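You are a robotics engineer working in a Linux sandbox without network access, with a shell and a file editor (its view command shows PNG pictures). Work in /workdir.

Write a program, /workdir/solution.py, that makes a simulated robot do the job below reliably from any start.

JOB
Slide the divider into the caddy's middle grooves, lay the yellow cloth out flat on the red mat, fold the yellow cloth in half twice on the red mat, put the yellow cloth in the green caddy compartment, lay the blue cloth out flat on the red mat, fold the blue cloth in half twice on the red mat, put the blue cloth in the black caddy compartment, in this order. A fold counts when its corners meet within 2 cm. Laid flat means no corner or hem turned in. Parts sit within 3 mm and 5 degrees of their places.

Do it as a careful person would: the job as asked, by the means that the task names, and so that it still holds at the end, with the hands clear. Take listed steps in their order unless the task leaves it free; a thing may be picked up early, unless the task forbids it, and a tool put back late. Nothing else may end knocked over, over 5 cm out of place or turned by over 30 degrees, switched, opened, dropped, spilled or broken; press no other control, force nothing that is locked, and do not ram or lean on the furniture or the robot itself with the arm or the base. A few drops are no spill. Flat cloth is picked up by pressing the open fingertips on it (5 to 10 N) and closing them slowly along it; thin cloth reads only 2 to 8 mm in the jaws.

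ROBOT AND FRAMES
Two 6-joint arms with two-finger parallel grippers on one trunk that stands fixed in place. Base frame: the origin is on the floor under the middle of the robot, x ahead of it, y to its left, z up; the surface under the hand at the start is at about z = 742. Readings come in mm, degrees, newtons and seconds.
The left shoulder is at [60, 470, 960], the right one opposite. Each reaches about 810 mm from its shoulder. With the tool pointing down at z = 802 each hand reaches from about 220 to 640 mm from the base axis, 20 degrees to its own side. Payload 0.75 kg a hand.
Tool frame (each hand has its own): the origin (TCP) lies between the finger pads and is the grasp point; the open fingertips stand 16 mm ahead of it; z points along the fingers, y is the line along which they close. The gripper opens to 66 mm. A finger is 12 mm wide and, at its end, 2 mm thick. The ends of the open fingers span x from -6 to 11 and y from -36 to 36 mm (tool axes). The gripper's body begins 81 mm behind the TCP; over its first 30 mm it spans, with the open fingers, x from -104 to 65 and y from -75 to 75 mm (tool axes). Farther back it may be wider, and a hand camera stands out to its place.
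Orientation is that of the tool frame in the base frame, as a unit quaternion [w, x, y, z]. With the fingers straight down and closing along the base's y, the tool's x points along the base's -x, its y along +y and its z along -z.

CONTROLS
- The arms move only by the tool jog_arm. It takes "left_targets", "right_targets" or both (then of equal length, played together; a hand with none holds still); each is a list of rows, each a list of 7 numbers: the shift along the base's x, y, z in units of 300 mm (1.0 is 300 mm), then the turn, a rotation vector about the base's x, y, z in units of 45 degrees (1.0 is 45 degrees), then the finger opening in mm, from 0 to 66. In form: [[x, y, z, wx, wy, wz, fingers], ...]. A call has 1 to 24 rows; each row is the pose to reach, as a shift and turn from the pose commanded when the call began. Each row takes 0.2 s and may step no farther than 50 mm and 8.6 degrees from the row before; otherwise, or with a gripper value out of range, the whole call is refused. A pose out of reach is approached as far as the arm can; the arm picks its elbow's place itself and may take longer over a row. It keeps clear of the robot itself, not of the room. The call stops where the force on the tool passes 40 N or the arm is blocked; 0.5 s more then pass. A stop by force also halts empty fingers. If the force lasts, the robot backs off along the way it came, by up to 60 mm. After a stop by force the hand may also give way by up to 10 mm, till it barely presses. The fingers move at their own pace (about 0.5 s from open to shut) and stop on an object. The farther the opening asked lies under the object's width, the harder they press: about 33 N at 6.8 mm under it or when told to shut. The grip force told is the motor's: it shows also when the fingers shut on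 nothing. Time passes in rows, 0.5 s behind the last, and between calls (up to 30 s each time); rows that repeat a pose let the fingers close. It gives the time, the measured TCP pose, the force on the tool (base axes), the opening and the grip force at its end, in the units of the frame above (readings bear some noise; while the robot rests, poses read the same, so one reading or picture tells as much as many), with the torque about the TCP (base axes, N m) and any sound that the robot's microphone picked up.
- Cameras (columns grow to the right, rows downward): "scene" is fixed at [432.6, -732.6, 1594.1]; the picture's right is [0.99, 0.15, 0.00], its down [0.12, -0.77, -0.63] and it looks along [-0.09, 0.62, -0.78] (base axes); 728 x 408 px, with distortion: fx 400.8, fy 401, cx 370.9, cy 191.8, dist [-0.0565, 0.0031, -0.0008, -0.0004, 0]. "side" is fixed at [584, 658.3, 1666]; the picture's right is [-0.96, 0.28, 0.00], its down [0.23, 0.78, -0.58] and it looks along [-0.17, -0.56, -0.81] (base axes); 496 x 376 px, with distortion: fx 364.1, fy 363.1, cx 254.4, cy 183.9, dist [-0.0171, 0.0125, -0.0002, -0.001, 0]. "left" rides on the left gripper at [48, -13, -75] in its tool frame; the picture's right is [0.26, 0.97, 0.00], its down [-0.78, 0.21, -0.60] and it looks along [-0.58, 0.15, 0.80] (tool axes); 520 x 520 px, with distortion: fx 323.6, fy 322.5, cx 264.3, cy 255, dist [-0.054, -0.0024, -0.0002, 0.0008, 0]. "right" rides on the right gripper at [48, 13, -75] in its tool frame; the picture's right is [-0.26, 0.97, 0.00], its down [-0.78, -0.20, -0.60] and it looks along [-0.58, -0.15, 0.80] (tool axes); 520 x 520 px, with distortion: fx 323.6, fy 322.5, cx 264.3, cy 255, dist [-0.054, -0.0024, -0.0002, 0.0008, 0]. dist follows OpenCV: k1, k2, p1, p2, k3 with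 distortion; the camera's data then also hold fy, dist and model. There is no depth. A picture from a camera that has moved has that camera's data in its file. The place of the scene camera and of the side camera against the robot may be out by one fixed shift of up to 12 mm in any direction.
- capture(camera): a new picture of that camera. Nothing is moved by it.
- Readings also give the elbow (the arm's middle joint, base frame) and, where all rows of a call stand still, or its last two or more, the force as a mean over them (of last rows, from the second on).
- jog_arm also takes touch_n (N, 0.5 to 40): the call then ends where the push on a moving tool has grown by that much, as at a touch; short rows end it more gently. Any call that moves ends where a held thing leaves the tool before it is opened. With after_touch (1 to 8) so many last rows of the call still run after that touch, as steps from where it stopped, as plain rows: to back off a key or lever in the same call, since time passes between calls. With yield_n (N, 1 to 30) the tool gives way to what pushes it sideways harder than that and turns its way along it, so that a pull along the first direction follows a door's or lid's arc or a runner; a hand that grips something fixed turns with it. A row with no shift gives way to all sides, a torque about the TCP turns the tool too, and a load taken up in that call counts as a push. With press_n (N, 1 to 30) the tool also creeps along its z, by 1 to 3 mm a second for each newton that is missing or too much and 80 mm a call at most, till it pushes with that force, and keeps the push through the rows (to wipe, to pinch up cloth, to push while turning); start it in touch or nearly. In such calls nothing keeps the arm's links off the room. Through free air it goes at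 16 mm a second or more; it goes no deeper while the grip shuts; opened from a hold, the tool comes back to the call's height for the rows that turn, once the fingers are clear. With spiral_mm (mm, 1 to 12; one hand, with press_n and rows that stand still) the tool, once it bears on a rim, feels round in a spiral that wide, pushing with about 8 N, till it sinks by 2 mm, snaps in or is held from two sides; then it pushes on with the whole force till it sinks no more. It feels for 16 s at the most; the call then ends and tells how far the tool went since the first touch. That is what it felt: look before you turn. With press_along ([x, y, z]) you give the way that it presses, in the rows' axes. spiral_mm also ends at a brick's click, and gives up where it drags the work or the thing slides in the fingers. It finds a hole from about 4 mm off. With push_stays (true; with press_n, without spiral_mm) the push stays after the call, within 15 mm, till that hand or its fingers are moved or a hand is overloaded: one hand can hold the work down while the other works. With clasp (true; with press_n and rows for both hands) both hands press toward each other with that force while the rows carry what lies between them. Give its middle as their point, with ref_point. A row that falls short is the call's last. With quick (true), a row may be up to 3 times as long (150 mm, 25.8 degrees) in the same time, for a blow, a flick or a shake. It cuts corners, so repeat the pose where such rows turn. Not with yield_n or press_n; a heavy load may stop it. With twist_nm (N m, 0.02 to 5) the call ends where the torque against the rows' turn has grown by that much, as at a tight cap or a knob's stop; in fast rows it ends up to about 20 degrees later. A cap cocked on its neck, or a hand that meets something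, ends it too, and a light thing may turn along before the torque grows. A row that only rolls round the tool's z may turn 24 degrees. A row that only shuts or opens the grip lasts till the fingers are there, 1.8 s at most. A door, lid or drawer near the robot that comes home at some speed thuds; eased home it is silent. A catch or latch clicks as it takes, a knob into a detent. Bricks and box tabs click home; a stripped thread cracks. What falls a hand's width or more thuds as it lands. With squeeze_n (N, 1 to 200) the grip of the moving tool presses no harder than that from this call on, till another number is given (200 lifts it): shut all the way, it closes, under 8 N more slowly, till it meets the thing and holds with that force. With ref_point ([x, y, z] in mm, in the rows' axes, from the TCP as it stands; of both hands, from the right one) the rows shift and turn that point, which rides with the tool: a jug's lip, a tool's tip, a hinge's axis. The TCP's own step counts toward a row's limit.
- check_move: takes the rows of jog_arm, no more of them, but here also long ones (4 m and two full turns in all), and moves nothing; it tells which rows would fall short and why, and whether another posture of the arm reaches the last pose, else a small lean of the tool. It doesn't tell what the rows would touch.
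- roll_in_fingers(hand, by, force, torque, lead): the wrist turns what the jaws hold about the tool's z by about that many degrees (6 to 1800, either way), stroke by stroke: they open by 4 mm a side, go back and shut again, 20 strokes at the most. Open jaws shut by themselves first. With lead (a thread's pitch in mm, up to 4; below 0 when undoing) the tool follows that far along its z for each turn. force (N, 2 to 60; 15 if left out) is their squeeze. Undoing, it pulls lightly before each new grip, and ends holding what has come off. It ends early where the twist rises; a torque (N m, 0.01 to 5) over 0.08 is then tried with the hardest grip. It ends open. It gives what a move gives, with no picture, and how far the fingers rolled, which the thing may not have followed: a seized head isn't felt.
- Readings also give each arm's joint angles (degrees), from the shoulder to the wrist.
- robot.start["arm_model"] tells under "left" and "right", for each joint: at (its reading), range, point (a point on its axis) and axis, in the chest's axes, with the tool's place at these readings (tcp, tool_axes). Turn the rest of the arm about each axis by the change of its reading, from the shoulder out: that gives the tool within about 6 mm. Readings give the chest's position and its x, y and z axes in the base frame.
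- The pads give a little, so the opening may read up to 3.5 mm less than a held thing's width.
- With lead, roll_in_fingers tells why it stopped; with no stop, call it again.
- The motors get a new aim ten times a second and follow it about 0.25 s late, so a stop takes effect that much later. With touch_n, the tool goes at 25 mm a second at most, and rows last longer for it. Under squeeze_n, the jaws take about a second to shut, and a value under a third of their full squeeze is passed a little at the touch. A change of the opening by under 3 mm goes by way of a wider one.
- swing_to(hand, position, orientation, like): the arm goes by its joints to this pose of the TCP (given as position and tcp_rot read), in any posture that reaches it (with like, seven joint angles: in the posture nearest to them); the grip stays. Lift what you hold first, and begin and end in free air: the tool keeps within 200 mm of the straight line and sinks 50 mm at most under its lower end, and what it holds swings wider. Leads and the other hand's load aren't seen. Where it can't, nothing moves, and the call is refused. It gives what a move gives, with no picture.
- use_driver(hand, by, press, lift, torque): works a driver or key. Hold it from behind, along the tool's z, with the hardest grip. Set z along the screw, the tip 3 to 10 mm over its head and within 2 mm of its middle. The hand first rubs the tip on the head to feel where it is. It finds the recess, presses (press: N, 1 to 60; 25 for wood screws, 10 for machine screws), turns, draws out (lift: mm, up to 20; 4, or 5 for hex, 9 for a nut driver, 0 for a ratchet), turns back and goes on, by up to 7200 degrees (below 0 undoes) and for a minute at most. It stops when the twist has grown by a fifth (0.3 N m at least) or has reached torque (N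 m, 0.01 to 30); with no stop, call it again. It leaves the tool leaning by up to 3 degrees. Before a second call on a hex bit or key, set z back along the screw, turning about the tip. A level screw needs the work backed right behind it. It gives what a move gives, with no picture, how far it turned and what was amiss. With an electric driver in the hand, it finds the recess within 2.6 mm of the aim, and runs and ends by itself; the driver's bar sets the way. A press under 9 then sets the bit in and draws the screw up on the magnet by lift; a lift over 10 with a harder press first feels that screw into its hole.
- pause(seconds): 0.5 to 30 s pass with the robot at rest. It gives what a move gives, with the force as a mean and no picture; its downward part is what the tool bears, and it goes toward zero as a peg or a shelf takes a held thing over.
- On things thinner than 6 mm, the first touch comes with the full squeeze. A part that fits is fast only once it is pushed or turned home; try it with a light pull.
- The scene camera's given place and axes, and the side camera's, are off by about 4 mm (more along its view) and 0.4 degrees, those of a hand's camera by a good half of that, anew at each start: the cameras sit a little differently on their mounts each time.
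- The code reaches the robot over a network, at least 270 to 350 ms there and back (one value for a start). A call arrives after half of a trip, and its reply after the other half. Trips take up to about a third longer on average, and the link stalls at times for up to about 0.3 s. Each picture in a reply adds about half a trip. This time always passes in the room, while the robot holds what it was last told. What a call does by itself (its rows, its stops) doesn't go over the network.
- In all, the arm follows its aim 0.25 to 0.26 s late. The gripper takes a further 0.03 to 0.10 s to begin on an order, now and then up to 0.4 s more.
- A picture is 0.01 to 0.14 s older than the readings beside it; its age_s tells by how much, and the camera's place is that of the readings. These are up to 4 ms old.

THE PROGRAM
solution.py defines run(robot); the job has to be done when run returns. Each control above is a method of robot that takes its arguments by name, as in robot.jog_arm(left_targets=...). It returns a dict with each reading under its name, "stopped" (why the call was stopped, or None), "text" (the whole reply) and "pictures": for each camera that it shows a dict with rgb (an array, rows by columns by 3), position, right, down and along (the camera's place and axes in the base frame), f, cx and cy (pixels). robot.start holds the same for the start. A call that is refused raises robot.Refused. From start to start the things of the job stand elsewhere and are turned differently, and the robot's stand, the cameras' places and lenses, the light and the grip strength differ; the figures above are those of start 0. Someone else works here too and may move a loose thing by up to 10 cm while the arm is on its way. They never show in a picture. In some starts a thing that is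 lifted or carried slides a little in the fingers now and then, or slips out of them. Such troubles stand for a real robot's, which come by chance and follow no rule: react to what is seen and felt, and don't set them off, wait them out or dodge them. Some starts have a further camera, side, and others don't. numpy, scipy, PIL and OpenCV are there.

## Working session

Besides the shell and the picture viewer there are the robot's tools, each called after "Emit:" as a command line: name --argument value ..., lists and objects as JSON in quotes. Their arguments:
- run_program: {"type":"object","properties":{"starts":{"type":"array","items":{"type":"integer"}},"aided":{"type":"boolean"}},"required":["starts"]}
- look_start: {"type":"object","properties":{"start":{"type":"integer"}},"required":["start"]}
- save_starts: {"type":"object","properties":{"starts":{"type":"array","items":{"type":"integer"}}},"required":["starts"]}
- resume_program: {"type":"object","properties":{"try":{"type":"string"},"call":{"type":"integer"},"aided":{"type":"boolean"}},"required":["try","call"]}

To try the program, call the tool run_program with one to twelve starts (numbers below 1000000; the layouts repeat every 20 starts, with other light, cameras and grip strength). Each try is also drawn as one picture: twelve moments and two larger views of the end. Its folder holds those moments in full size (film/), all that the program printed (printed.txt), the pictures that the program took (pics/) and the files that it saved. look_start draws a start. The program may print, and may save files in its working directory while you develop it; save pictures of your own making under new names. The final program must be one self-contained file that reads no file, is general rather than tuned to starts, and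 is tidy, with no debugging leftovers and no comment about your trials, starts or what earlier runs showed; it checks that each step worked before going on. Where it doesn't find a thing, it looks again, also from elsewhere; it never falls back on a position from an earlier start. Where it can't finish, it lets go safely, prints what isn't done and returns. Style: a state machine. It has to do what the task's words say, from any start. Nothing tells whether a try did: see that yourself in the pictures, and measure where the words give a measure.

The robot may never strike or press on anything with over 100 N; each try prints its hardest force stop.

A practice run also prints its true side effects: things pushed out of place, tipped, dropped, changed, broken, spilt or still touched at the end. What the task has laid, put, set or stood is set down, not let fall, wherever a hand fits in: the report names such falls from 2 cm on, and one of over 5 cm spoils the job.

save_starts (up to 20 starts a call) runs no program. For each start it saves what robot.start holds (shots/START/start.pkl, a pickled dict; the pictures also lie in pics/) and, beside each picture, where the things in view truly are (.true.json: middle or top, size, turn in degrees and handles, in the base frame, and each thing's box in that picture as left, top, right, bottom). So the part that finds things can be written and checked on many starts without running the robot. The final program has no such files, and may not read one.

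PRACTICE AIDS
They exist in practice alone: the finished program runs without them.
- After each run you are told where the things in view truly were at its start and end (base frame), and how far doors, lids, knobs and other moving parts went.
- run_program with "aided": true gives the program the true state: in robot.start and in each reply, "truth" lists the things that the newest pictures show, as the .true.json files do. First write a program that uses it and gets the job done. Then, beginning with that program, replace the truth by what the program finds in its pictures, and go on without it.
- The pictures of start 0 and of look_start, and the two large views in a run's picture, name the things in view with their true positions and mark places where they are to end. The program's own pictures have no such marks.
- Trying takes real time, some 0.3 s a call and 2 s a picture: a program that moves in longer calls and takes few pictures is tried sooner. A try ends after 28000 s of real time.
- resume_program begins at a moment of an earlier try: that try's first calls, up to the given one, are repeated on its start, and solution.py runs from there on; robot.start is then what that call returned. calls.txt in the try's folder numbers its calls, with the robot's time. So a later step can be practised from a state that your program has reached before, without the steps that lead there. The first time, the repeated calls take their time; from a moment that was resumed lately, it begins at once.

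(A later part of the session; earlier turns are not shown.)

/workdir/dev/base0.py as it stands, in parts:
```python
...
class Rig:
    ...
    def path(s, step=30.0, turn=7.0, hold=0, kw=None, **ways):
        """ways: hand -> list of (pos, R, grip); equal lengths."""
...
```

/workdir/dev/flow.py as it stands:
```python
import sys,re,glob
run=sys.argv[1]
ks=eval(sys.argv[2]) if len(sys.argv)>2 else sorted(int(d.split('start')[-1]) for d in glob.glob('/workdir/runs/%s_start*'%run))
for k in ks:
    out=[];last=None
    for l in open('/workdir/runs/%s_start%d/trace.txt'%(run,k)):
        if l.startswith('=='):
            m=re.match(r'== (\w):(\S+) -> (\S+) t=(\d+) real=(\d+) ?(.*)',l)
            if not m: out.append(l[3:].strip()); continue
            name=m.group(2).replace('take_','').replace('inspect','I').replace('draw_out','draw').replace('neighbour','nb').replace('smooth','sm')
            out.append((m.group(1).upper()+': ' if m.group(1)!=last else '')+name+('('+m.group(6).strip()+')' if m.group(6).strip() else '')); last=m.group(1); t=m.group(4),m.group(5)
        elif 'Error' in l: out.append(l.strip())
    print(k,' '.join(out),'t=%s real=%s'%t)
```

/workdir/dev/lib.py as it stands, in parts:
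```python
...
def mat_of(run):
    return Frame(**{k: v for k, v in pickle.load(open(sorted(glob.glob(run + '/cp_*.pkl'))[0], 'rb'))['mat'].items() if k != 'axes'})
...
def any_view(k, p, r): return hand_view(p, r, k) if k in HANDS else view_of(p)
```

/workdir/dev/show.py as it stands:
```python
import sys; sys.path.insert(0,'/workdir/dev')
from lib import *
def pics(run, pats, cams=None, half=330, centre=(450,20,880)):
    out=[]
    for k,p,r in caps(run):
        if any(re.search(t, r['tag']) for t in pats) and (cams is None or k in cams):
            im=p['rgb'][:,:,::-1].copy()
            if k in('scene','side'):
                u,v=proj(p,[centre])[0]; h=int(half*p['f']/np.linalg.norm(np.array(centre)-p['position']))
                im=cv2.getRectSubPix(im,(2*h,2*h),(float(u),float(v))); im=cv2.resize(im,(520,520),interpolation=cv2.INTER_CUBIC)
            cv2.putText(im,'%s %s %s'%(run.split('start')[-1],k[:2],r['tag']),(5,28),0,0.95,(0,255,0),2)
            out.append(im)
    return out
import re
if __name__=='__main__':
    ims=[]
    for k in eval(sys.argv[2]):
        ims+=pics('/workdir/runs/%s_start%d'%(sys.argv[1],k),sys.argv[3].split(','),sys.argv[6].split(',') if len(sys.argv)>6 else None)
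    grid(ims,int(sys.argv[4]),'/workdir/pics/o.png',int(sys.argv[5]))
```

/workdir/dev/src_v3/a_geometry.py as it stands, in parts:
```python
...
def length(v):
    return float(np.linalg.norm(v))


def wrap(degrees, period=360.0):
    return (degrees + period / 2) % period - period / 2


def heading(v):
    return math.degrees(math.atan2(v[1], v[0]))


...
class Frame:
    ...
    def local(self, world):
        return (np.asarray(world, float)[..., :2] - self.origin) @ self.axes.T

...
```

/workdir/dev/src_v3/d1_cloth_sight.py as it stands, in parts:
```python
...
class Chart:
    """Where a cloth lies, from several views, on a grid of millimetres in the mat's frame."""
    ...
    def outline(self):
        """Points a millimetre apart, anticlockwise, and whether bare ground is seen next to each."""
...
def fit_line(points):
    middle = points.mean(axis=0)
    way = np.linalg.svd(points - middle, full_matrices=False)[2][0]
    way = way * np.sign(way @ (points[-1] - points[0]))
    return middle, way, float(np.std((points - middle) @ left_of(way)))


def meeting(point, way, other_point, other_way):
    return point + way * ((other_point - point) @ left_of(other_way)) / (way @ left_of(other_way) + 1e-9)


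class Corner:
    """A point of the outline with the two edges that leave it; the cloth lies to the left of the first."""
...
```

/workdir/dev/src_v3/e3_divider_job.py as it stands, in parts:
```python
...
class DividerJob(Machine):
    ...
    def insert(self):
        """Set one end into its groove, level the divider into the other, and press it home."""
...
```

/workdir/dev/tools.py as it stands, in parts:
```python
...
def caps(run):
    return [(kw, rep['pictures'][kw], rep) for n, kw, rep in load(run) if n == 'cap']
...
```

```bash
cd /workdir/dev; python3 flow.py 021 | sed 's/np.float64//g' | cut -c1-900; cat ears.py; rm -f ../pics/o.png; python3 ears.py 021 "[120,121,123,125,126,129,130,131]" inspect 8
```

```text
120 D: find_mat1 find1 grasp1 carry1 insert1 check1 check1 Y: I1(24k [158 182 173 149] m58 r27) any1 draw1 tail1((1.1, (-0.2), 237)) draw2 tail2((3.7, (1.4), 306)) draw3 tail3((2.0, (0.7), 323)) draw4 tail4((1.2, (1.1), 305)) draw5 tail5((2.6, (1.0), 219)) draw6 tail6((1.4, (0.5), 251)) nb1 I2(61k [375 246 194 217] m43 r47) sm1 I3(76k [299 261 293 258] m15 r11) unroll1 I4(86k [296 294 298 295] m16 r12) pull1 I5(87k [298 297 296 294] m17 r12) rub1 I6(85k [304 303 284 283] m15 r11) unroll2 I7(87k [299 295 291 297] m14 r10) pull2 I8(88k [301 298 293 298] m15 r11) sm2 I9(76k [299 249 296 270] m16 r12) unroll3 I10(87k [297 297 298 297] m13 r10) pull3 I11(88k [299 298 297 298] m13 r9) rub2 I12(86k [304 305 285 285] m17 r13) unroll4 I13(87k [298 297 293 296] m13 r9) pull4 I14(88k [301 299 295 298] m14 r10) sm3 I15(76k [298 269 292 247] m14 r16) unroll5 CLOCK I16 t=608 real=1677
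121 D: find_mat1 find1 grasp1 carry1 insert1 check1 check1 Y: I1(25k [158 191 179 145] m61 r27) any1 draw1 tail1((1.1, (-0.2), 229)) draw2 tail2((2.4, (0.7), 273)) draw3 tail3((2.5, (0.8), 300)) draw4 tail4((2.8, (0.6), 289)) draw5 tail5((3.1, (1.5), 261)) draw6 tail6((2.8, (0.6), 261)) draw7 tail7((3.0, (0.8), 311)) draw8 tail8((3.1, (-0.0), 278)) nb1 I2(67k [332 258 205 252] m30 r32) sm1 I3(70k [288 250 282 242] m17 r14) unroll1 I4(86k [292 295 298 295] m19 r13) pull1 I5(85k [292 295 297 291] m20 r14) rub1 I6(86k [295 295 297 293] m14 r10) unroll2 I7(87k [299 295 296 296] m12 r9) pull2 I8(88k [300 299 295 297] m13 r10) sm2 I9(77k [299 264 292 261] m16 r11) unroll3 I10(88k [299 297 298 297] m13 r9) pull3 I11(88k [300 299 296 298] m15 r11) CLOCK rub2 t=602 real=1790
122 D: find_mat1 find1 grasp1 carry1 insert1 check1 check1 Y: I1(25k [155 184 179 147] m61 r28) any1 draw1 tail1((1.3, (-0.3), 241)) draw2 tail2((1.8, (0.9), 261)) draw3 tail3((1.3, (-0.3), 327)) nb1 I2(83k [289 306 290 270] m13 r9) sm1 I3(76k [284 268 295 261] m6 r8) unroll1 I4(87k [298 295 296 297] m5 r4) fold_once1({'bite': 32, 'arc': 0.8, 'rise': 8, 'two': True, 'rub': 0, 'short': 22}) check_once1(42.9k [142 294 139 295] b[4 3 5 8]) I5(42k [154 322 145 268] m23 r28) any2 draw4 tail4((1.0, (-0.2), 339)) draw5 tail5((0.6, (-0.1), 280)) nb2 I6(56k [236 175 234 312] m37 r37) any3 draw6 tail6((2.3, (0.9), 231)) draw7 tail7((0.8, (0.0), 202)) CLOCK draw8 t=605 real=1805
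123 D: find_mat1 find1 grasp1 carry1 insert1 check1 check1 Y: I1(25k [153 185 178 143] m59 r27) any1 draw1 tail1((2.1, (0.2), 190)) draw2 tail2(None) draw3 tail3(None) draw4 tail4(None) draw5 tail5((2.8, (2.7), 194)) draw6 tail6((3.6, (4.5), 186)) draw7 tail7(None) I2(17k [136 211 102 115] m33 r28) any2 draw8 tail8((3.2, (0.8), 301)) draw9 tail9((1.8, (1.2), 300)) draw10 tail10((2.1, (1.5), 269)) draw11 tail11((1.1, (4.3), 248)) draw12 tail12((2.8, (1.0), 255)) draw13 tail13((2.9, (1.4), 282)) draw14 tail14((1.3, (2.2), 261)) draw15 tail15((2.0, (1.0), 279)) draw16 tail16((1.4, (0.7), 244)) draw17 tail17((1.4, (0.5), 260)) nb1 CLOCK draw18 t=600 real=2050
124 D: find_mat1 find1 grasp1 carry1 insert1 check1 check1 Y: I1(24k [155 191 180 142] m62 r28) any1 draw1 tail1((1.3, (-0.2), 232)) tail2((1.3, (-0.2), 233)) tail3((1.4, (-0.3), 234)) tail4((1.3, (-0.3), 234)) tail5((1.3, (-0.3), 234)) tail6((1.3, (-0.3), 234)) tail7((1.4, (-0.3), 234)) tail8((1.3, (-0.2), 234)) tail9((1.2, (-0.2), 234)) draw2 tail10((2.8, (0.9), 318)) draw3 tail11((2.5, (0.7), 302)) draw4 tail12((2.5, (0.9), 325)) draw5 tail13((1.7, (1.9), 237)) draw6 tail14((1.2, (1.1), 274)) nb1 I2(38k [ 82 277 263 179] m45 r57) any2 draw7 tail15((5.9, (0.2), 315)) draw8 tail16((3.8, (1.4), 294)) draw9 tail17((1.0, (0.6), 283)) draw10 tail18((1.7, (0.3), 275)) CLOCK draw11 t=607 real=1962
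125 D: find_mat1 find1 grasp1 carry1 insert1 check1 check1 Y: I1(26k [162 182 182 152] m59 r27) any1 draw1 tail1((1.1, (-0.2), 236)) draw2 tail2((1.6, (1.8), 249)) draw3 tail3((1.9, (-0.3), 313)) nb1 I2(57k [287 187 238 246] m16 r41) any2 draw4 tail4((2.5, (0.8), 203)) draw5 tail5(None) draw6 tail6((4.1, (3.2), 172)) draw7 tail7((5.5, (1.4), 292)) draw8 tail8((3.0, (6.4), 264)) draw9 tail9((5.0, (0.0), 238)) draw10 tail10((5.6, (0.3), 227)) I3(21k [152 228 129 198] m33 r24) any3 draw11 tail11(None) draw12 tail12(None) draw13 tail13((4.8, (1.4), 233)) draw14 tail14((1.2, (0.8), 181)) CLOCK draw15 t=620 real=2094
126 D: find_mat1 find1 grasp1 carry1 insert1 reseat1 carry2 insert2 check1 check1 Y: I1(25k [157 183 177 146] m55 r26) any1 draw1 tail1((1.3, (-0.3), 248)) draw2 tail2((1.2, (0.7), 293)) draw3 tail3((2.0, (-0.4), 324)) nb1 I2(80k [295 286 280 279] m14 r10) sm1 I3(74k [294 253 293 258] m9 r8) unroll1 I4(87k [297 294 298 299] m7 r4) pull1 I5(88k [299 297 296 298] m7 r5) fold_once1({'bite': 32, 'arc': 0.8, 'rise': 25, 'two': True, 'rub': 0, 'short': 22}) check_once1(44.3k [138 291 143 301] b[5 7 3 4]) fold_twice1 I6(40k [140 284 156 259] m17 r15) any2 draw4 tail4((2.0, (-0.4), 310)) draw5 tail5((1.1, (-0.0), 284)) draw6 tail6((1.0, (-0.2), 276)) nb2 CLOCK I7 t=627 real=1804
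127 D: find_mat1 find1 find2 find3 find4 find5 find6 find7 find8 find8 t=110 real=179
128 D: find_mat1 find1 grasp1 carry1 insert1 check1 check1 Y: I1(25k [156 185 181 145] m60 r27) any1 draw1 tail1((1.1, (-0.2), 227)) tail2((1.1, (-0.2), 227)) tail3((1.1, (-0.2), 227)) tail4((1.1, (-0.2), 226)) tail5((1.2, (-0.2), 227)) tail6((1.1, (-0.2), 227)) tail7((1.2, (-0.2), 225)) tail8((1.1, (-0.2), 226)) tail9((1.1, (-0.2), 227)) tail10((1.1, (-0.2), 227)) tail11((1.2, (-0.2), 227)) draw2 tail12((1.3, (0.6), 305)) draw3 tail13((1.8, (-0.3), 324)) nb1 I2(73k [290 255 287 259] m18 r12) sm1 I3(75k [277 245 303 277] m14 r10) unroll1 I4(87k [292 294 299 298] m9 r7) pull1 I5(87k [288 296 299 298] m8 r5) fold_once1({'bite': 32, 'arc': 0.55, 'rise': 8, 'two': True, 'rub': 0, 'short': 22}) check_once1(45.1k [136 295 147 301] b[3 7 4 7]) fold_twice1 check_twice1(22.6k [141 143 147 138] b[ 2  5 15  5] [[14.0, -16.0], [-2.0, -7.0]]) stow1 check_stowed1(24.2k [148  91 163 200] b[15  4 26 33]
129 D: find_mat1 find1 grasp1 carry1 insert1 check1 check1 Y: I1(25k [151 185 179 143] m59 r27) any1 draw1 tail1(None) draw2 tail2((1.2, (-0.2), 219)) draw3 tail3((2.4, (0.9), 311)) draw4 tail4((2.3, (1.0), 310)) draw5 tail5((2.7, (0.8), 252)) draw6 tail6((2.2, (0.5), 289)) draw7 tail7((1.5, (-0.2), 278)) nb1 I2(79k [287 292 271 283] m19 r14) sm1 I3(72k [288 260 285 246] m20 r14) unroll1 I4(83k [298 278 291 288] m10 r10) pull1 I5(87k [298 295 294 297] m20 r14) rub1 I6(87k [301 293 296 297] m13 r9) unroll2 I7(87k [299 294 295 293] m9 r8) fold_once1({'bite': 39, 'arc': 0.55, 'rise': 8, 'two': True, 'rub': 25, 'short': 22}) check_once1(43.5k [136 293 141 302] b[3 7 3 3]) fold_twice1 check_twice1(23.1k [147 154 145 131] b[ 2  5 21  4] [[22.0, -23.0], [25.0, -10.0]]) stow1 check_stowed1(24.5k [221 105 163 129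] b[22 11 26 20]) check_stowed1 CLOCK B: I1 t=648 real=1872
130 D: find_mat1 find1 grasp1 carry1 insert1 check1 check1 Y: I1(24k [159 188 167 142] m56 r25) any1 draw1 tail1((1.2, (-0.2), 240)) draw2 tail2((1.5, (-0.0), 310)) nb1 draw3 tail3((3.0, (1.0), 290)) draw4 tail4((3.2, (0.7), 212)) draw5 tail5((4.0, (0.6), 323)) draw6 tail6((2.8, (0.7), 316)) draw7 tail7((3.4, (-0.4), 315)) draw8 tail8((3.5, (1.6), 287)) draw9 tail9((1.6, (1.2), 252)) nb2 draw10 tail10((0.5, (-0.1), 334)) nb3 draw11 tail11((0.8, (2.3), 306)) draw12 tail12((1.5, (0.7), 294)) draw13 tail13((2.7, (1.4), 334)) draw14 tail14((3.3, (1.8), 313)) draw15 tail15((2.3, (1.0), 309)) draw16 tail16((2.1, (-0.2), 227)) CLOCK nb4 t=604 real=1931
131 D: find_mat1 find1 grasp1 carry1 insert1 check1 check1 Y: I1(24k [160 190 177 142] m60 r26) any1 draw1 tail1((1.0, (-0.2), 249)) draw2 tail2((5.4, (1.4), 304)) draw3 tail3((1.8, (0.6), 298)) draw4 tail4((1.3, (0.3), 333)) nb1 I2(68k [276 252 274 248] m27 r24) any2 draw5 tail5((1.6, (0.2), 239)) draw6 tail6((1.8, (0.9), 197)) draw7 tail7((1.6, (0.5), 150)) draw8 I3(26k [184 176 121 183] m23 r27) any3 draw9 tail8((0.9, (0.2), 222)) draw10 tail9((2.0, (0.1), 262)) draw11 tail10((1.7, (1.4), 178)) draw12 tail11((1.0, (0.1), 252)) nb2 CLOCK I4 t=608 real=1941
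import sys; sys.path.insert(0,'/workdir/dev')
from charts import *
# ears.py RUN "[starts]" stateRegex ncols : the worst corner in the nearest camera
ims=[]
for k in eval(sys.argv[2]):
    run='/workdir/runs/%s_start%d'%(sys.argv[1],k); C=caps(run); prev=''
    for st in states(run):
        last,prev=prev,st
        if not re.search(sys.argv[3],st): continue
        ps=[(c,p) for c,p,r in C if r['tag'].startswith(st+' ') and 'see' in r['tag'] and c in HANDS]
        if not ps: continue
        ch=Chart(mat_of(run),'yellow' if st[0]=='y' else 'blue',[view_of(p) for c,p in ps])
        if ch.area<83000: continue
        q=Quad(ch); w=q.missing.argmax(); xy=q.corners[w]
        c,p=max(ps,key=lambda cp: view_of(cp[1]).sharpness_at(at(xy,743)))
        u,v=view_of(p).project(np.array([at(xy+20*unit(ch.middle-xy),743)]))[0]
        im=cv2.resize(cv2.getRectSubPix(p['rgb'][:,:,::-1].copy(),(80,80),(float(u),float(v))),(260,260),interpolation=cv2.INTER_CUBIC)
        cv2.putText(im,'%d %s c%d m%.0f'%(k,last[2:],w,q.missing[w]),(5,20),0,0.6,(0,255,0),2); ims.append(im)
grid(ims,int(sys.argv[4]),'/workdir/pics/o.png')
```

View /workdir/pics/o.png

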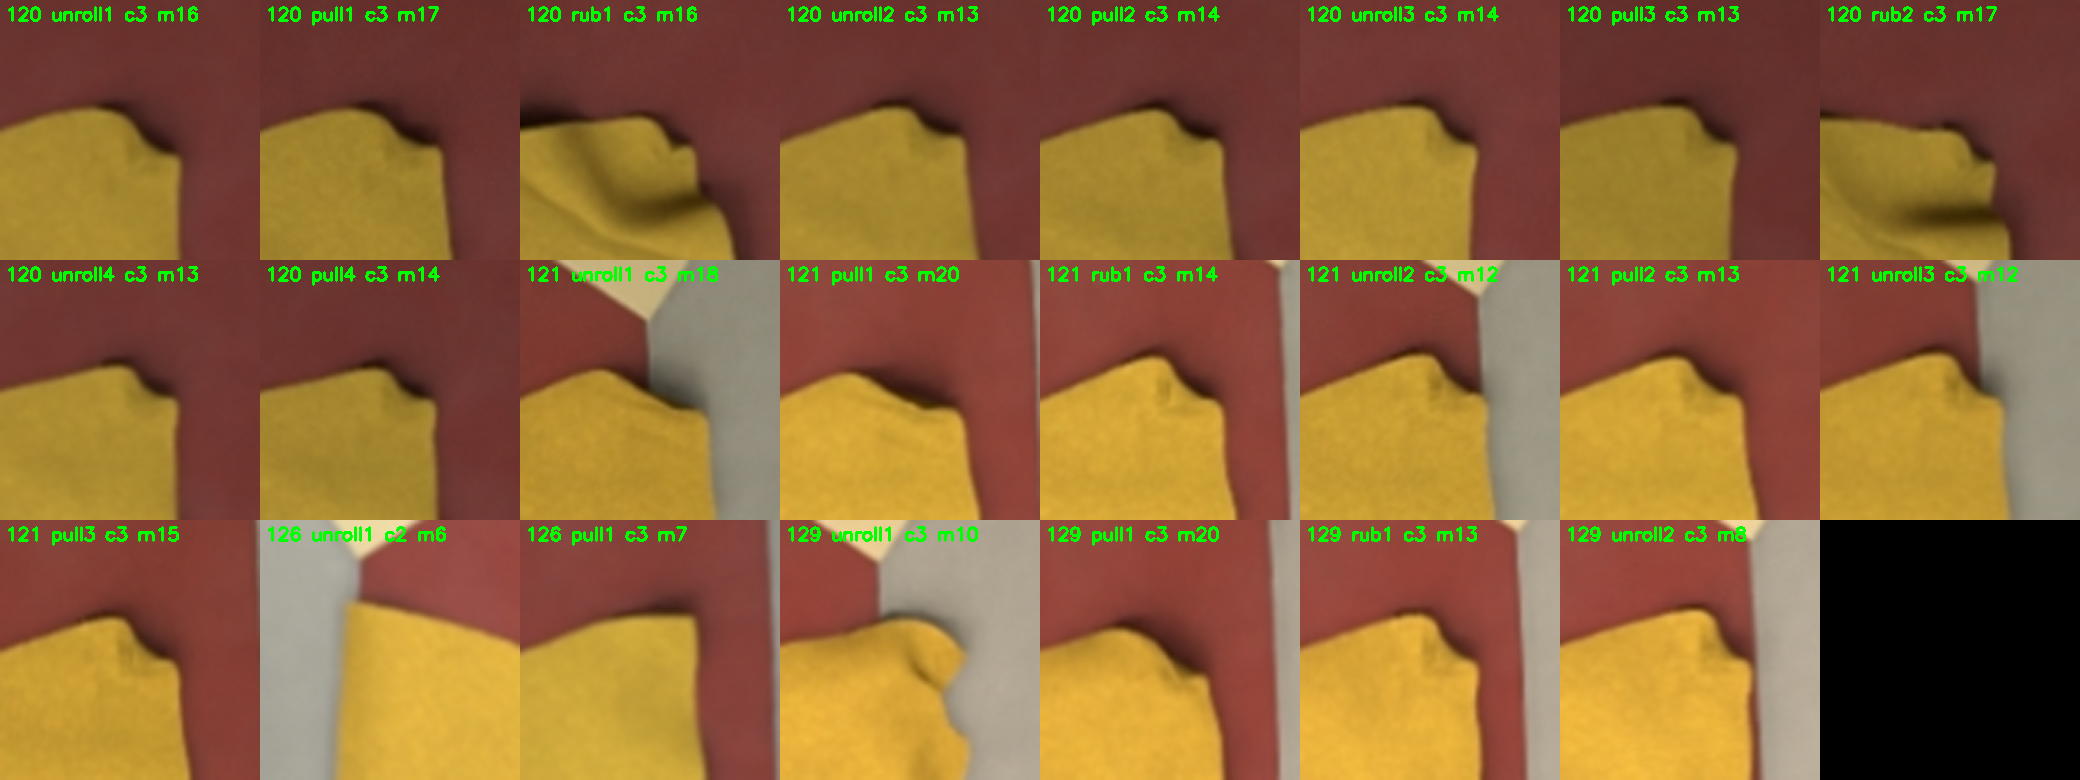

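```bash
cd /workdir/dev; cat t4.py; cat tools.py | head -60; rm -f ../pics/o.png; python3 show.py 021 "[120,122,129]" "y:inspect1 see$,y:take_any1,b:inspect1" 5 400 left
```

```text
import sys; sys.path.insert(0,'/workdir/dev')
from charts import *
ims=[]
for k,st in ((120,'y:inspect1'),(128,'b:inspect1')):
    run='/workdir/runs/021_start%d'%k
    ps=[(c,p,r) for c,p,r in caps(run) if r['tag'].startswith(st+' ')]
    print([(c,r['tag']) for c,p,r in ps])
    vs=[any_view(*x) for x in ps[-3:]]
    ch=Chart(mat_of(run),'yellow' if st[0]=='y' else 'blue',vs)
    for c in ch.corners(): print(c.tip, ch.mat.local(c.tip), round(c.angle), round(c.doubt,2), round(c.bluntness,1), [round(length(e-c.tip)) for e in c.runs])
    im=draw_chart(ch,vs,1.0); x0=int(ch.HIGH[0]-1-ch.mat.local(ch.middle)[0]); y0=int(ch.HIGH[1]-1-ch.mat.local(ch.middle)[1])
    ims.append(cv2.resize(cv2.getRectSubPix(im,(300,300),(y0,x0)),(750,750),interpolation=cv2.INTER_CUBIC))
    p=ps[-3][1]; u=view_of(p).project(np.array([at(ch.middle,750)]))[0]
    ims.append(cv2.resize(cv2.getRectSubPix(p['rgb'][:,:,::-1].copy(),(280,280),(float(u[0]),float(u[1]))),(750,750),interpolation=cv2.INTER_CUBIC))
grid(ims,2,'/workdir/pics/o.png')
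import pickle, json, glob, os, sys
import numpy as np, cv2
def load(run):
    return pickle.load(open(run + '/log.pkl', 'rb'))
def lastrun(k=-1):
    return sorted(glob.glob('/workdir/runs/*'))[k]
def proj(p, P):
    R = np.array([p['right'], p['down'], p['along']])
    Q = (np.atleast_2d(P) - p['position']) @ R.T
    x = Q[:, :2] / Q[:, 2:]
    r2 = (x ** 2).sum(1, keepdims=True)
    d = p['dist']
    x = x * (1 + d[0] * r2 + d[1] * r2 ** 2)
    out = x * [p['f'], p['fy']] + [p['cx'], p['cy']]
    out[(Q[:, 2] < 5) | (r2[:, 0] > 2.5)] = np.nan
    return out
def rect(c, size, yaw, z, n=30):
    a = np.radians(yaw); u = np.array([np.cos(a), np.sin(a)]) * size[0] / 2; v = np.array([-np.sin(a), np.cos(a)]) * size[1] / 2
    cs = [np.array(c[:2]) + s * u + t * v for s, t in [(1, 1), (1, -1), (-1, -1), (-1, 1), (1, 1)]]
    pts = np.vstack([np.linspace(cs[i], cs[i + 1], n) for i in range(4)])
    return np.c_[pts, np.full(len(pts), z)]
def poly(im, uv, col=(0, 255, 0)):
    for a, b in zip(uv[:-1], uv[1:]):
        if np.isfinite(a).all() and np.isfinite(b).all():
            cv2.line(im, tuple((a * 16).astype(int)), tuple((b * 16).astype(int)), col, 1, cv2.LINE_AA, 4)
def grid(ims, n, path, size=None):
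    if size: ims = [cv2.resize(i, (int(i.shape[1] * size / i.shape[0]), size), interpolation=cv2.INTER_AREA if size < i.shape[0] else cv2.INTER_CUBIC) for i in ims]
    H = max(i.shape[0] for i in ims); W = max(i.shape[1] for i in ims)
    ims = [cv2.copyMakeBorder(i, 0, H - i.shape[0], 0, W - i.shape[1], cv2.BORDER_CONSTANT) for i in ims]
    while len(ims) % n: ims.append(np.zeros_like(ims[0]))
    cv2.imwrite(path, np.vstack([np.hstack(ims[i:i + n]) for i in range(0, len(ims), n)]))
def ortho(p, x0, x1, y0, y1, z=742, s=1.0):
    """top view: up = +x, left = +y"""
    xs = np.arange(x1, x0, -1 / s); ys = np.arange(y1, y0, -1 / s)
    X, Y = np.meshgrid(xs, ys, indexing='ij')
    uv = proj(p, np.c_[X.ravel(), Y.ravel(), np.full(X.size, z)]).astype(np.float32)
    uv = np.nan_to_num(uv, nan=-10).reshape(*X.shape, 2)
    return cv2.remap(p['rgb'][:, :, ::-1].copy(), uv[..., 0], uv[..., 1], cv2.INTER_CUBIC)
def caps(run):
    return [(kw, rep['pictures'][kw], rep) for n, kw, rep in load(run) if n == 'cap']
def sheet(run, n=4, size=390, sel=None, path='/workdir/pics/o.png', sq=True):
    ims = []
    for i, (c, p, rep) in enumerate(caps(run)):
        if sel is not None and i not in sel: continue
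        im = p['rgb'][:, :, ::-1].copy()
        if sq and im.shape[1] > im.shape[0]:
            u = proj(p, [[430, 30, 850]])[0, 0]; h = im.shape[0]
            a = int(np.clip(u - h / 2, 0, im.shape[1] - h)); im = im[:, a:a + h].copy()
        cv2.putText(im, '%d %s' % (i, c), (5, 22), 0, 0.7, (0, 255, 0), 2)
        ims.append(im)
    grid(ims, n, path, size)
if __name__ == '__main__':
    run = sys.argv[1] if len(sys.argv) > 1 and sys.argv[1] != '-' else lastrun()
    sheet(run, int(sys.argv[2]) if len(sys.argv) > 2 else 4, int(sys.argv[3]) if len(sys.argv) > 3 else 390, eval(sys.argv[4]) if len(sys.argv) > 4 else None)
```

View /workdir/pics/o.png

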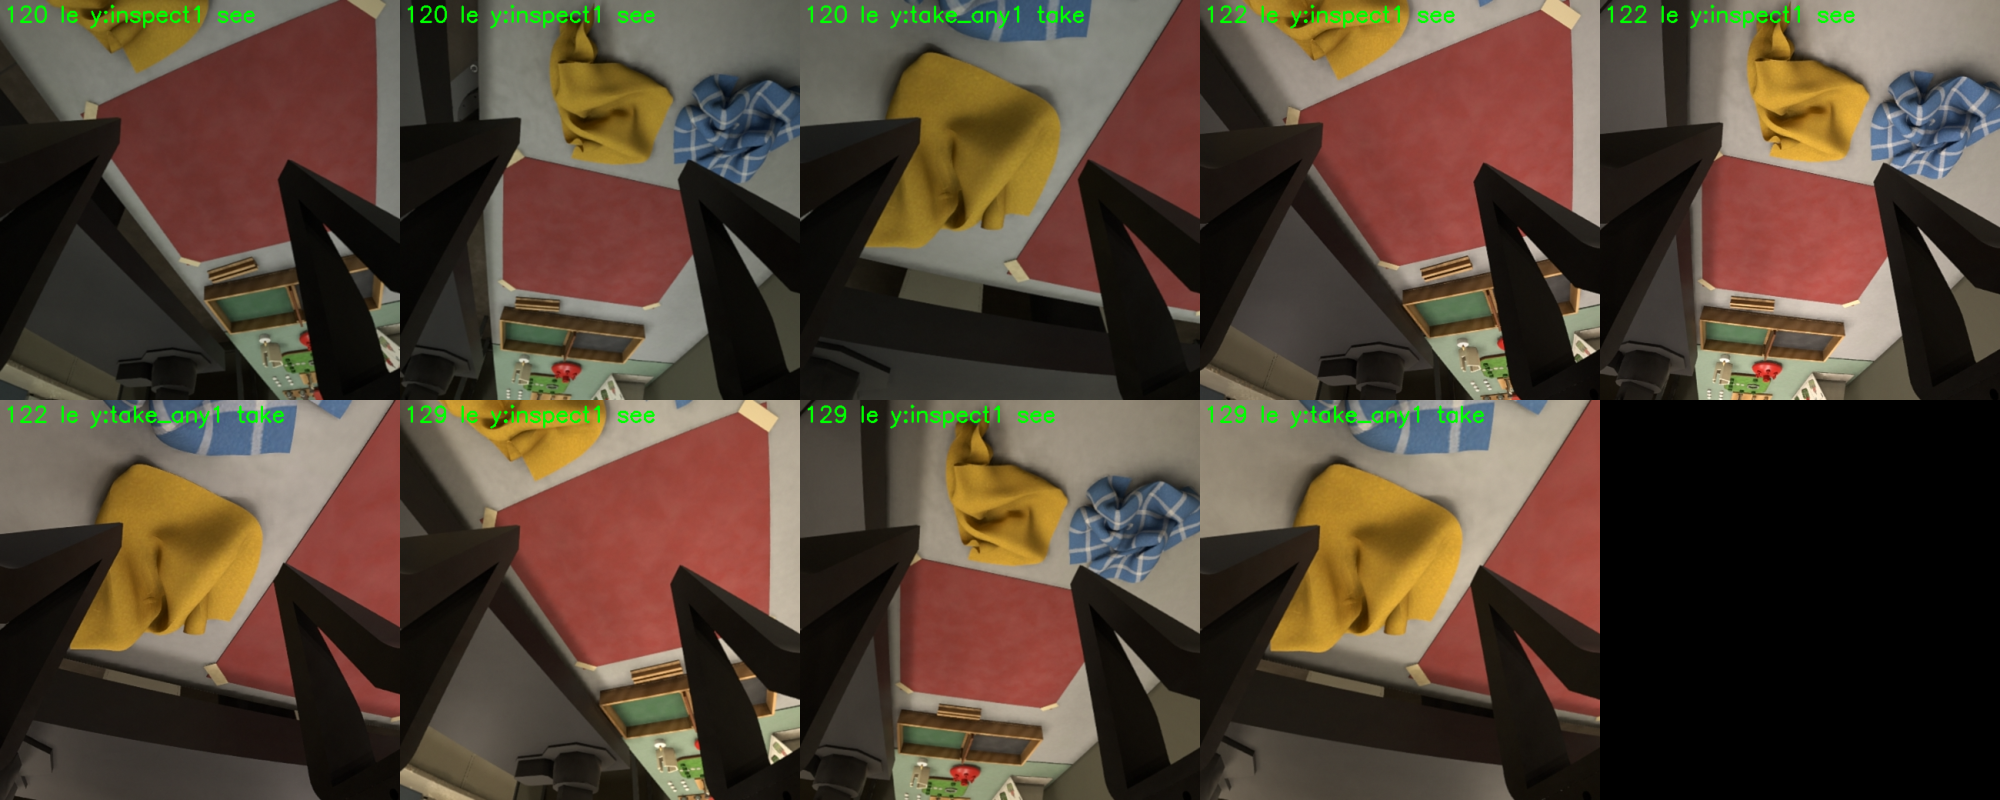

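```bash
cd /workdir/dev; cat > t9.py <<'EOF'
import sys; sys.path.insert(0,'/workdir/dev')
from charts import *
def sharp(ch, n=17):
    points, free = ch.outline()
    ahead, behind = np.roll(points, -9, axis=0) - points, points - np.roll(points, 9, axis=0)
    bend = wrap(np.degrees(np.arctan2(ahead[:, 1], ahead[:, 0]) - np.arctan2(behind[:, 1], behind[:, 0])))
    peaks = np.nonzero((bend > 40) & (bend == ndimage.maximum_filter1d(bend, 21, mode="wrap")))[0]
    out=[]
    for k in peaks:
        p=np.roll(points,-k,axis=0); sides=p,np.roll(p[::-1],1,axis=0)
        lines=[fit_line(s[4:n]) for s in sides]
        ang=(heading(lines[1][1])-heading(lines[0][1]))%360
        cr=meeting(*lines[0][:2],*lines[1][:2])
        c=Corner(p,np.roll(free,-k))
        out.append((ch.mat.local(p[0]).round().astype(int).tolist(), round(bend[k]), round(ang), round(length(cr-p[0]),1), round(lines[0][2]+lines[1][2],1), [round(length(e-c.tip)) for e in c.runs], round(c.doubt,1)))
    return out
for k in (120,121,122,123,124,125,126,128,129,130,131):
    run='/workdir/runs/021_start%d'%k
    ps=[(c,p,r) for c,p,r in caps(run) if r['tag'].startswith('y:inspect1 ') and c=='left']
    for col in ('yellow','blue'):
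        ch=Chart(mat_of(run),col,[any_view(*ps[-1])])
        print(k,col,*sharp(ch))
EOF
python3 t9.py
```

```text
120 yellow ([-110, 244], 52, 123, 0.9, 0.6, [21, 118], 21.3) ([-96, 219], 77, 82, 2.5, 0.1, [103, 28], 3.5) ([26, 349], 42, 119, 1.8, 0.1, [48, 112], 3.0) ([-110, 423], 119, 29, 9.3, 0.4, [24, 25], 5.1) ([-144, 405], 54, 91, 3.6, 0.5, [80, 24], 3.6)
120 blue ([73, 251], 71, 64, 5.9, 0.9, [33, 85], 3.3) ([216, 252], 50, 111, 1.9, 0.6, [73, 28], 3.6) ([247, 349], 73, 105, 2.1, 0.6, [72, 55], 3.6) ([203, 405], 46, 140, 2.8, 0.3, [66, 70], 7.2) ([103, 401], 55, 132, 2.9, 0.5, [44, 24], 87.2) ([50, 370], 58, 116, 0.9, 0.4, [26, 39], 7.8) ([46, 339], 44, 141, 3.5, 0.6, [53, 25], 38.2)
121 yellow ([-111, 246], 50, 126, 2.0, 0.6, [22, 118], 21.2) ([-97, 220], 76, 83, 2.6, 0.2, [98, 29], 3.6) ([-111, 424], 118, 34, 7.4, 0.3, [25, 32], 4.6) ([-145, 405], 56, 92, 3.4, 0.4, [80, 24], 3.0)
121 blue ([72, 252], 70, 85, 2.9, 0.2, [39, 84], 2.4) ([214, 253], 48, 130, 3.1, 0.6, [67, 28], 3.7) ([249, 354], 64, 91, 2.6, 0.3, [78, 64], 3.7) ([192, 415], 46, 125, 4.0, 0.9, [28, 39], 10.4) ([101, 401], 48, 141, 3.9, 0.6, [44, 24], 126.2) ([49, 371], 59, 115, 1.2, 0.2, [27, 34], 7.4) ([45, 339], 47, 130, 2.8, 0.6, [58, 25], 21.8)
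122 yellow ([-110, 245], 54, 123, 2.3, 0.8, [21, 123], 19.7) ([-97, 221], 72, 82, 2.6, 0.4, [104, 24], 3.9) ([26, 348], 43, 120, 1.7, 0.2, [43, 113], 2.5) ([-109, 425], 122, 33, 6.6, 0.4, [24, 26], 3.6) ([-144, 406], 54, 88, 3.7, 0.6, [79, 25], 2.8)
122 blue ([72, 252], 69, 93, 2.2, 0.2, [38, 84], 2.2) ([214, 252], 46, 130, 3.2, 0.5, [71, 34], 3.4) ([251, 355], 66, 93, 2.1, 0.3, [78, 64], 3.5) ([102, 401], 49, 139, 3.9, 0.5, [44, 25], 286.6) ([50, 371], 57, 115, 1.4, 0.3, [26, 34], 8.6) ([46, 340], 43, 138, 2.0, 0.6, [54, 25], 31.2)
123 yellow ([-110, 245], 52, 122, 2.4, 0.7, [21, 123], 19.1) ([-97, 220], 78, 80, 2.7, 0.3, [99, 28], 3.2) ([26, 348], 41, 118, 1.9, 0.1, [37, 113], 2.6) ([-110, 424], 115, 32, 8.7, 0.4, [25, 25], 4.8) ([-143, 407], 54, 90, 3.6, 0.5, [72, 27], 3.1)
123 blue ([71, 252], 68, 90, 2.6, 0.3, [43, 85], 2.3) ([200, 244], 44, 141, 3.3, 0.4, [27, 119], 4.8) ([214, 254], 48, 127, 2.7, 0.6, [68, 27], 3.8) ([252, 359], 59, 101, 2.2, 0.2, [75, 68], 3.3) ([201, 413], 68, 132, 2.8, 0.7, [38, 74], 9.9) ([101, 401], 47, 138, 1.8, 0.5, [44, 25], 60.9) ([49, 370], 54, 118, 1.9, 0.4, [26, 34], 9.5)
124 yellow ([-109, 243], 54, 125, 2.7, 0.9, [21, 118], 19.3) ([-96, 220], 76, 82, 2.5, 0.2, [109, 24], 4.2) ([-109, 422], 118, 26, 11.5, 0.4, [25, 28], 4.4) ([-145, 405], 59, 90, 3.3, 0.4, [86, 27], 2.7)
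124 blue ([68, 260], 133, 28, 6.7, 0.4, [25, 69], 4.9) ([215, 252], 93, 49, 7.3, 0.5, [63, 48], 4.0) ([252, 355], 64, 91, 2.5, 0.3, [78, 64], 3.4) ([192, 414], 42, 133, 2.6, 0.5, [28, 29], 10.7) ([103, 401], 64, 126, 2.7, 0.6, [44, 23], 28.2) ([50, 371], 61, 110, 1.1, 0.4, [26, 39], 7.6) ([46, 339], 45, 131, 2.6, 0.4, [54, 25], 20.0)
125 yellow ([-110, 245], 54, 121, 2.0, 0.7, [20, 118], 18.3) ([-96, 221], 76, 83, 2.4, 0.2, [99, 27], 3.1) ([-109, 424], 118, 31, 8.7, 0.2, [25, 23], 6.4) ([-144, 406], 57, 90, 3.4, 0.4, [79, 25], 4.0)
125 blue ([73, 252], 66, 94, 2.2, 0.1, [35, 82], 2.9) ([252, 356], 62, 97, 2.2, 0.3, [68, 64], 3.4) ([103, 401], 47, 140, 2.9, 0.5, [44, 24], 189.1) ([50, 370], 50, 118, 1.7, 0.3, [26, 39], 9.4)
126 yellow ([-110, 246], 50, 128, 2.5, 0.7, [22, 119], 20.4) ([-96, 221], 76, 84, 2.3, 0.2, [98, 29], 3.8) ([26, 348], 43, 118, 1.8, 0.2, [42, 113], 2.7) ([-110, 424], 119, 32, 7.6, 0.3, [26, 32], 5.2) ([-145, 405], 54, 91, 3.4, 0.6, [81, 24], 3.4)
126 blue ([72, 252], 68, 91, 2.4, 0.2, [43, 84], 2.2) ([215, 254], 48, 123, 2.4, 0.5, [67, 27], 3.9) ([250, 354], 66, 89, 2.6, 0.3, [78, 64], 3.7) ([198, 414], 42, 116, 2.5, 0.6, [71, 77], 6.5) ([102, 401], 57, 130, 2.6, 0.5, [44, 24], 42.4) ([50, 371], 57, 115, 1.1, 0.3, [27, 39], 7.4) ([46, 340], 44, 139, 4.1, 0.7, [58, 25], 27.7)
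128 yellow ([-110, 243], 50, 129, 2.3, 0.7, [22, 118], 22.3) ([-96, 219], 72, 83, 2.9, 0.3, [109, 24], 4.2) ([26, 347], 40, 118, 2.1, 0.2, [42, 113], 2.8) ([-110, 421], 121, 32, 7.5, 0.4, [25, 28], 4.7) ([-145, 404], 56, 91, 3.4, 0.5, [86, 27], 2.9)
128 blue ([72, 250], 69, 80, 3.7, 0.8, [25, 83], 7.5) ([215, 254], 100, 53, 4.7, 0.4, [59, 126], 3.4) ([257, 361], 59, 104, 1.8, 0.2, [40, 73], 2.1) ([201, 411], 75, 114, 2.0, 0.8, [28, 58], 9.5) ([102, 400], 63, 128, 2.7, 0.6, [44, 23], 29.8) ([49, 370], 53, 117, 1.1, 0.4, [26, 39], 8.3)
129 yellow ([-110, 245], 54, 124, 2.4, 0.8, [21, 123], 19.5) ([-96, 221], 78, 82, 2.4, 0.1, [104, 24], 3.8) ([-110, 424], 120, 35, 6.4, 0.3, [25, 32], 4.5) ([-145, 405], 57, 91, 3.3, 0.5, [81, 24], 3.1)
129 blue ([74, 252], 74, 67, 5.1, 0.3, [35, 81], 3.1) ([200, 243], 40, 139, 2.8, 0.6, [29, 117], 4.9) ([215, 254], 53, 120, 1.8, 0.6, [67, 26], 4.1) ([253, 358], 63, 95, 2.4, 0.2, [74, 68], 3.3) ([102, 401], 51, 134, 2.2, 0.5, [44, 24], 55.4) ([50, 370], 61, 111, 1.7, 0.4, [26, 34], 8.6) ([47, 341], 46, 141, 4.3, 0.6, [49, 24], 41.4)
130 yellow ([-111, 244], 52, 127, 1.8, 0.6, [22, 119], 21.7) ([-96, 219], 75, 87, 2.2, 0.2, [105, 28], 3.1) ([26, 348], 43, 119, 1.6, 0.2, [47, 113], 2.5) ([-110, 423], 115, 31, 8.9, 0.4, [25, 32], 4.3) ([-144, 406], 56, 92, 3.1, 0.6, [80, 25], 2.7)
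130 blue ([72, 251], 73, 91, 1.9, 0.1, [34, 82], 2.5) ([215, 254], 48, 117, 1.6, 0.5, [67, 26], 3.1) ([249, 352], 68, 87, 2.8, 0.3, [81, 60], 3.8) ([102, 401], 51, 137, 2.4, 0.5, [44, 24], 52.0) ([49, 370], 63, 110, 1.2, 0.5, [26, 33], 8.1) ([46, 339], 43, 132, 2.7, 0.6, [53, 25], 19.8)
131 yellow ([-109, 244], 47, 132, 3.4, 0.9, [22, 119], 21.1) ([-96, 221], 70, 84, 2.7, 0.5, [109, 24], 4.9) ([26, 348], 43, 115, 2.0, 0.2, [43, 113], 2.5) ([-110, 423], 124, 29, 8.1, 0.3, [25, 31], 4.4) ([-145, 405], 57, 90, 3.3, 0.5, [86, 27], 2.8)
131 blue ([75, 252], 112, 23, 15.8, 0.2, [31, 83], 5.6) ([215, 255], 91, 57, 5.2, 0.3, [61, 135], 2.8) ([254, 360], 60, 96, 2.5, 0.2, [75, 69], 3.3) ([193, 414], 42, 137, 4.3, 0.6, [28, 43], 11.3) ([103, 401], 55, 135, 3.1, 0.5, [44, 24], 128.6) ([50, 370], 62, 108, 1.4, 0.6, [25, 34], 8.4) ([46, 340], 42, 136, 3.9, 0.7, [48, 24], 31.2)
```

```bash
cd /workdir/dev; rm -f ../pics/o.png; python3 show.py 021 "[120,129]" "take_tail[1-7] see$" 7 280 left,right
```

```text
(no output)
```

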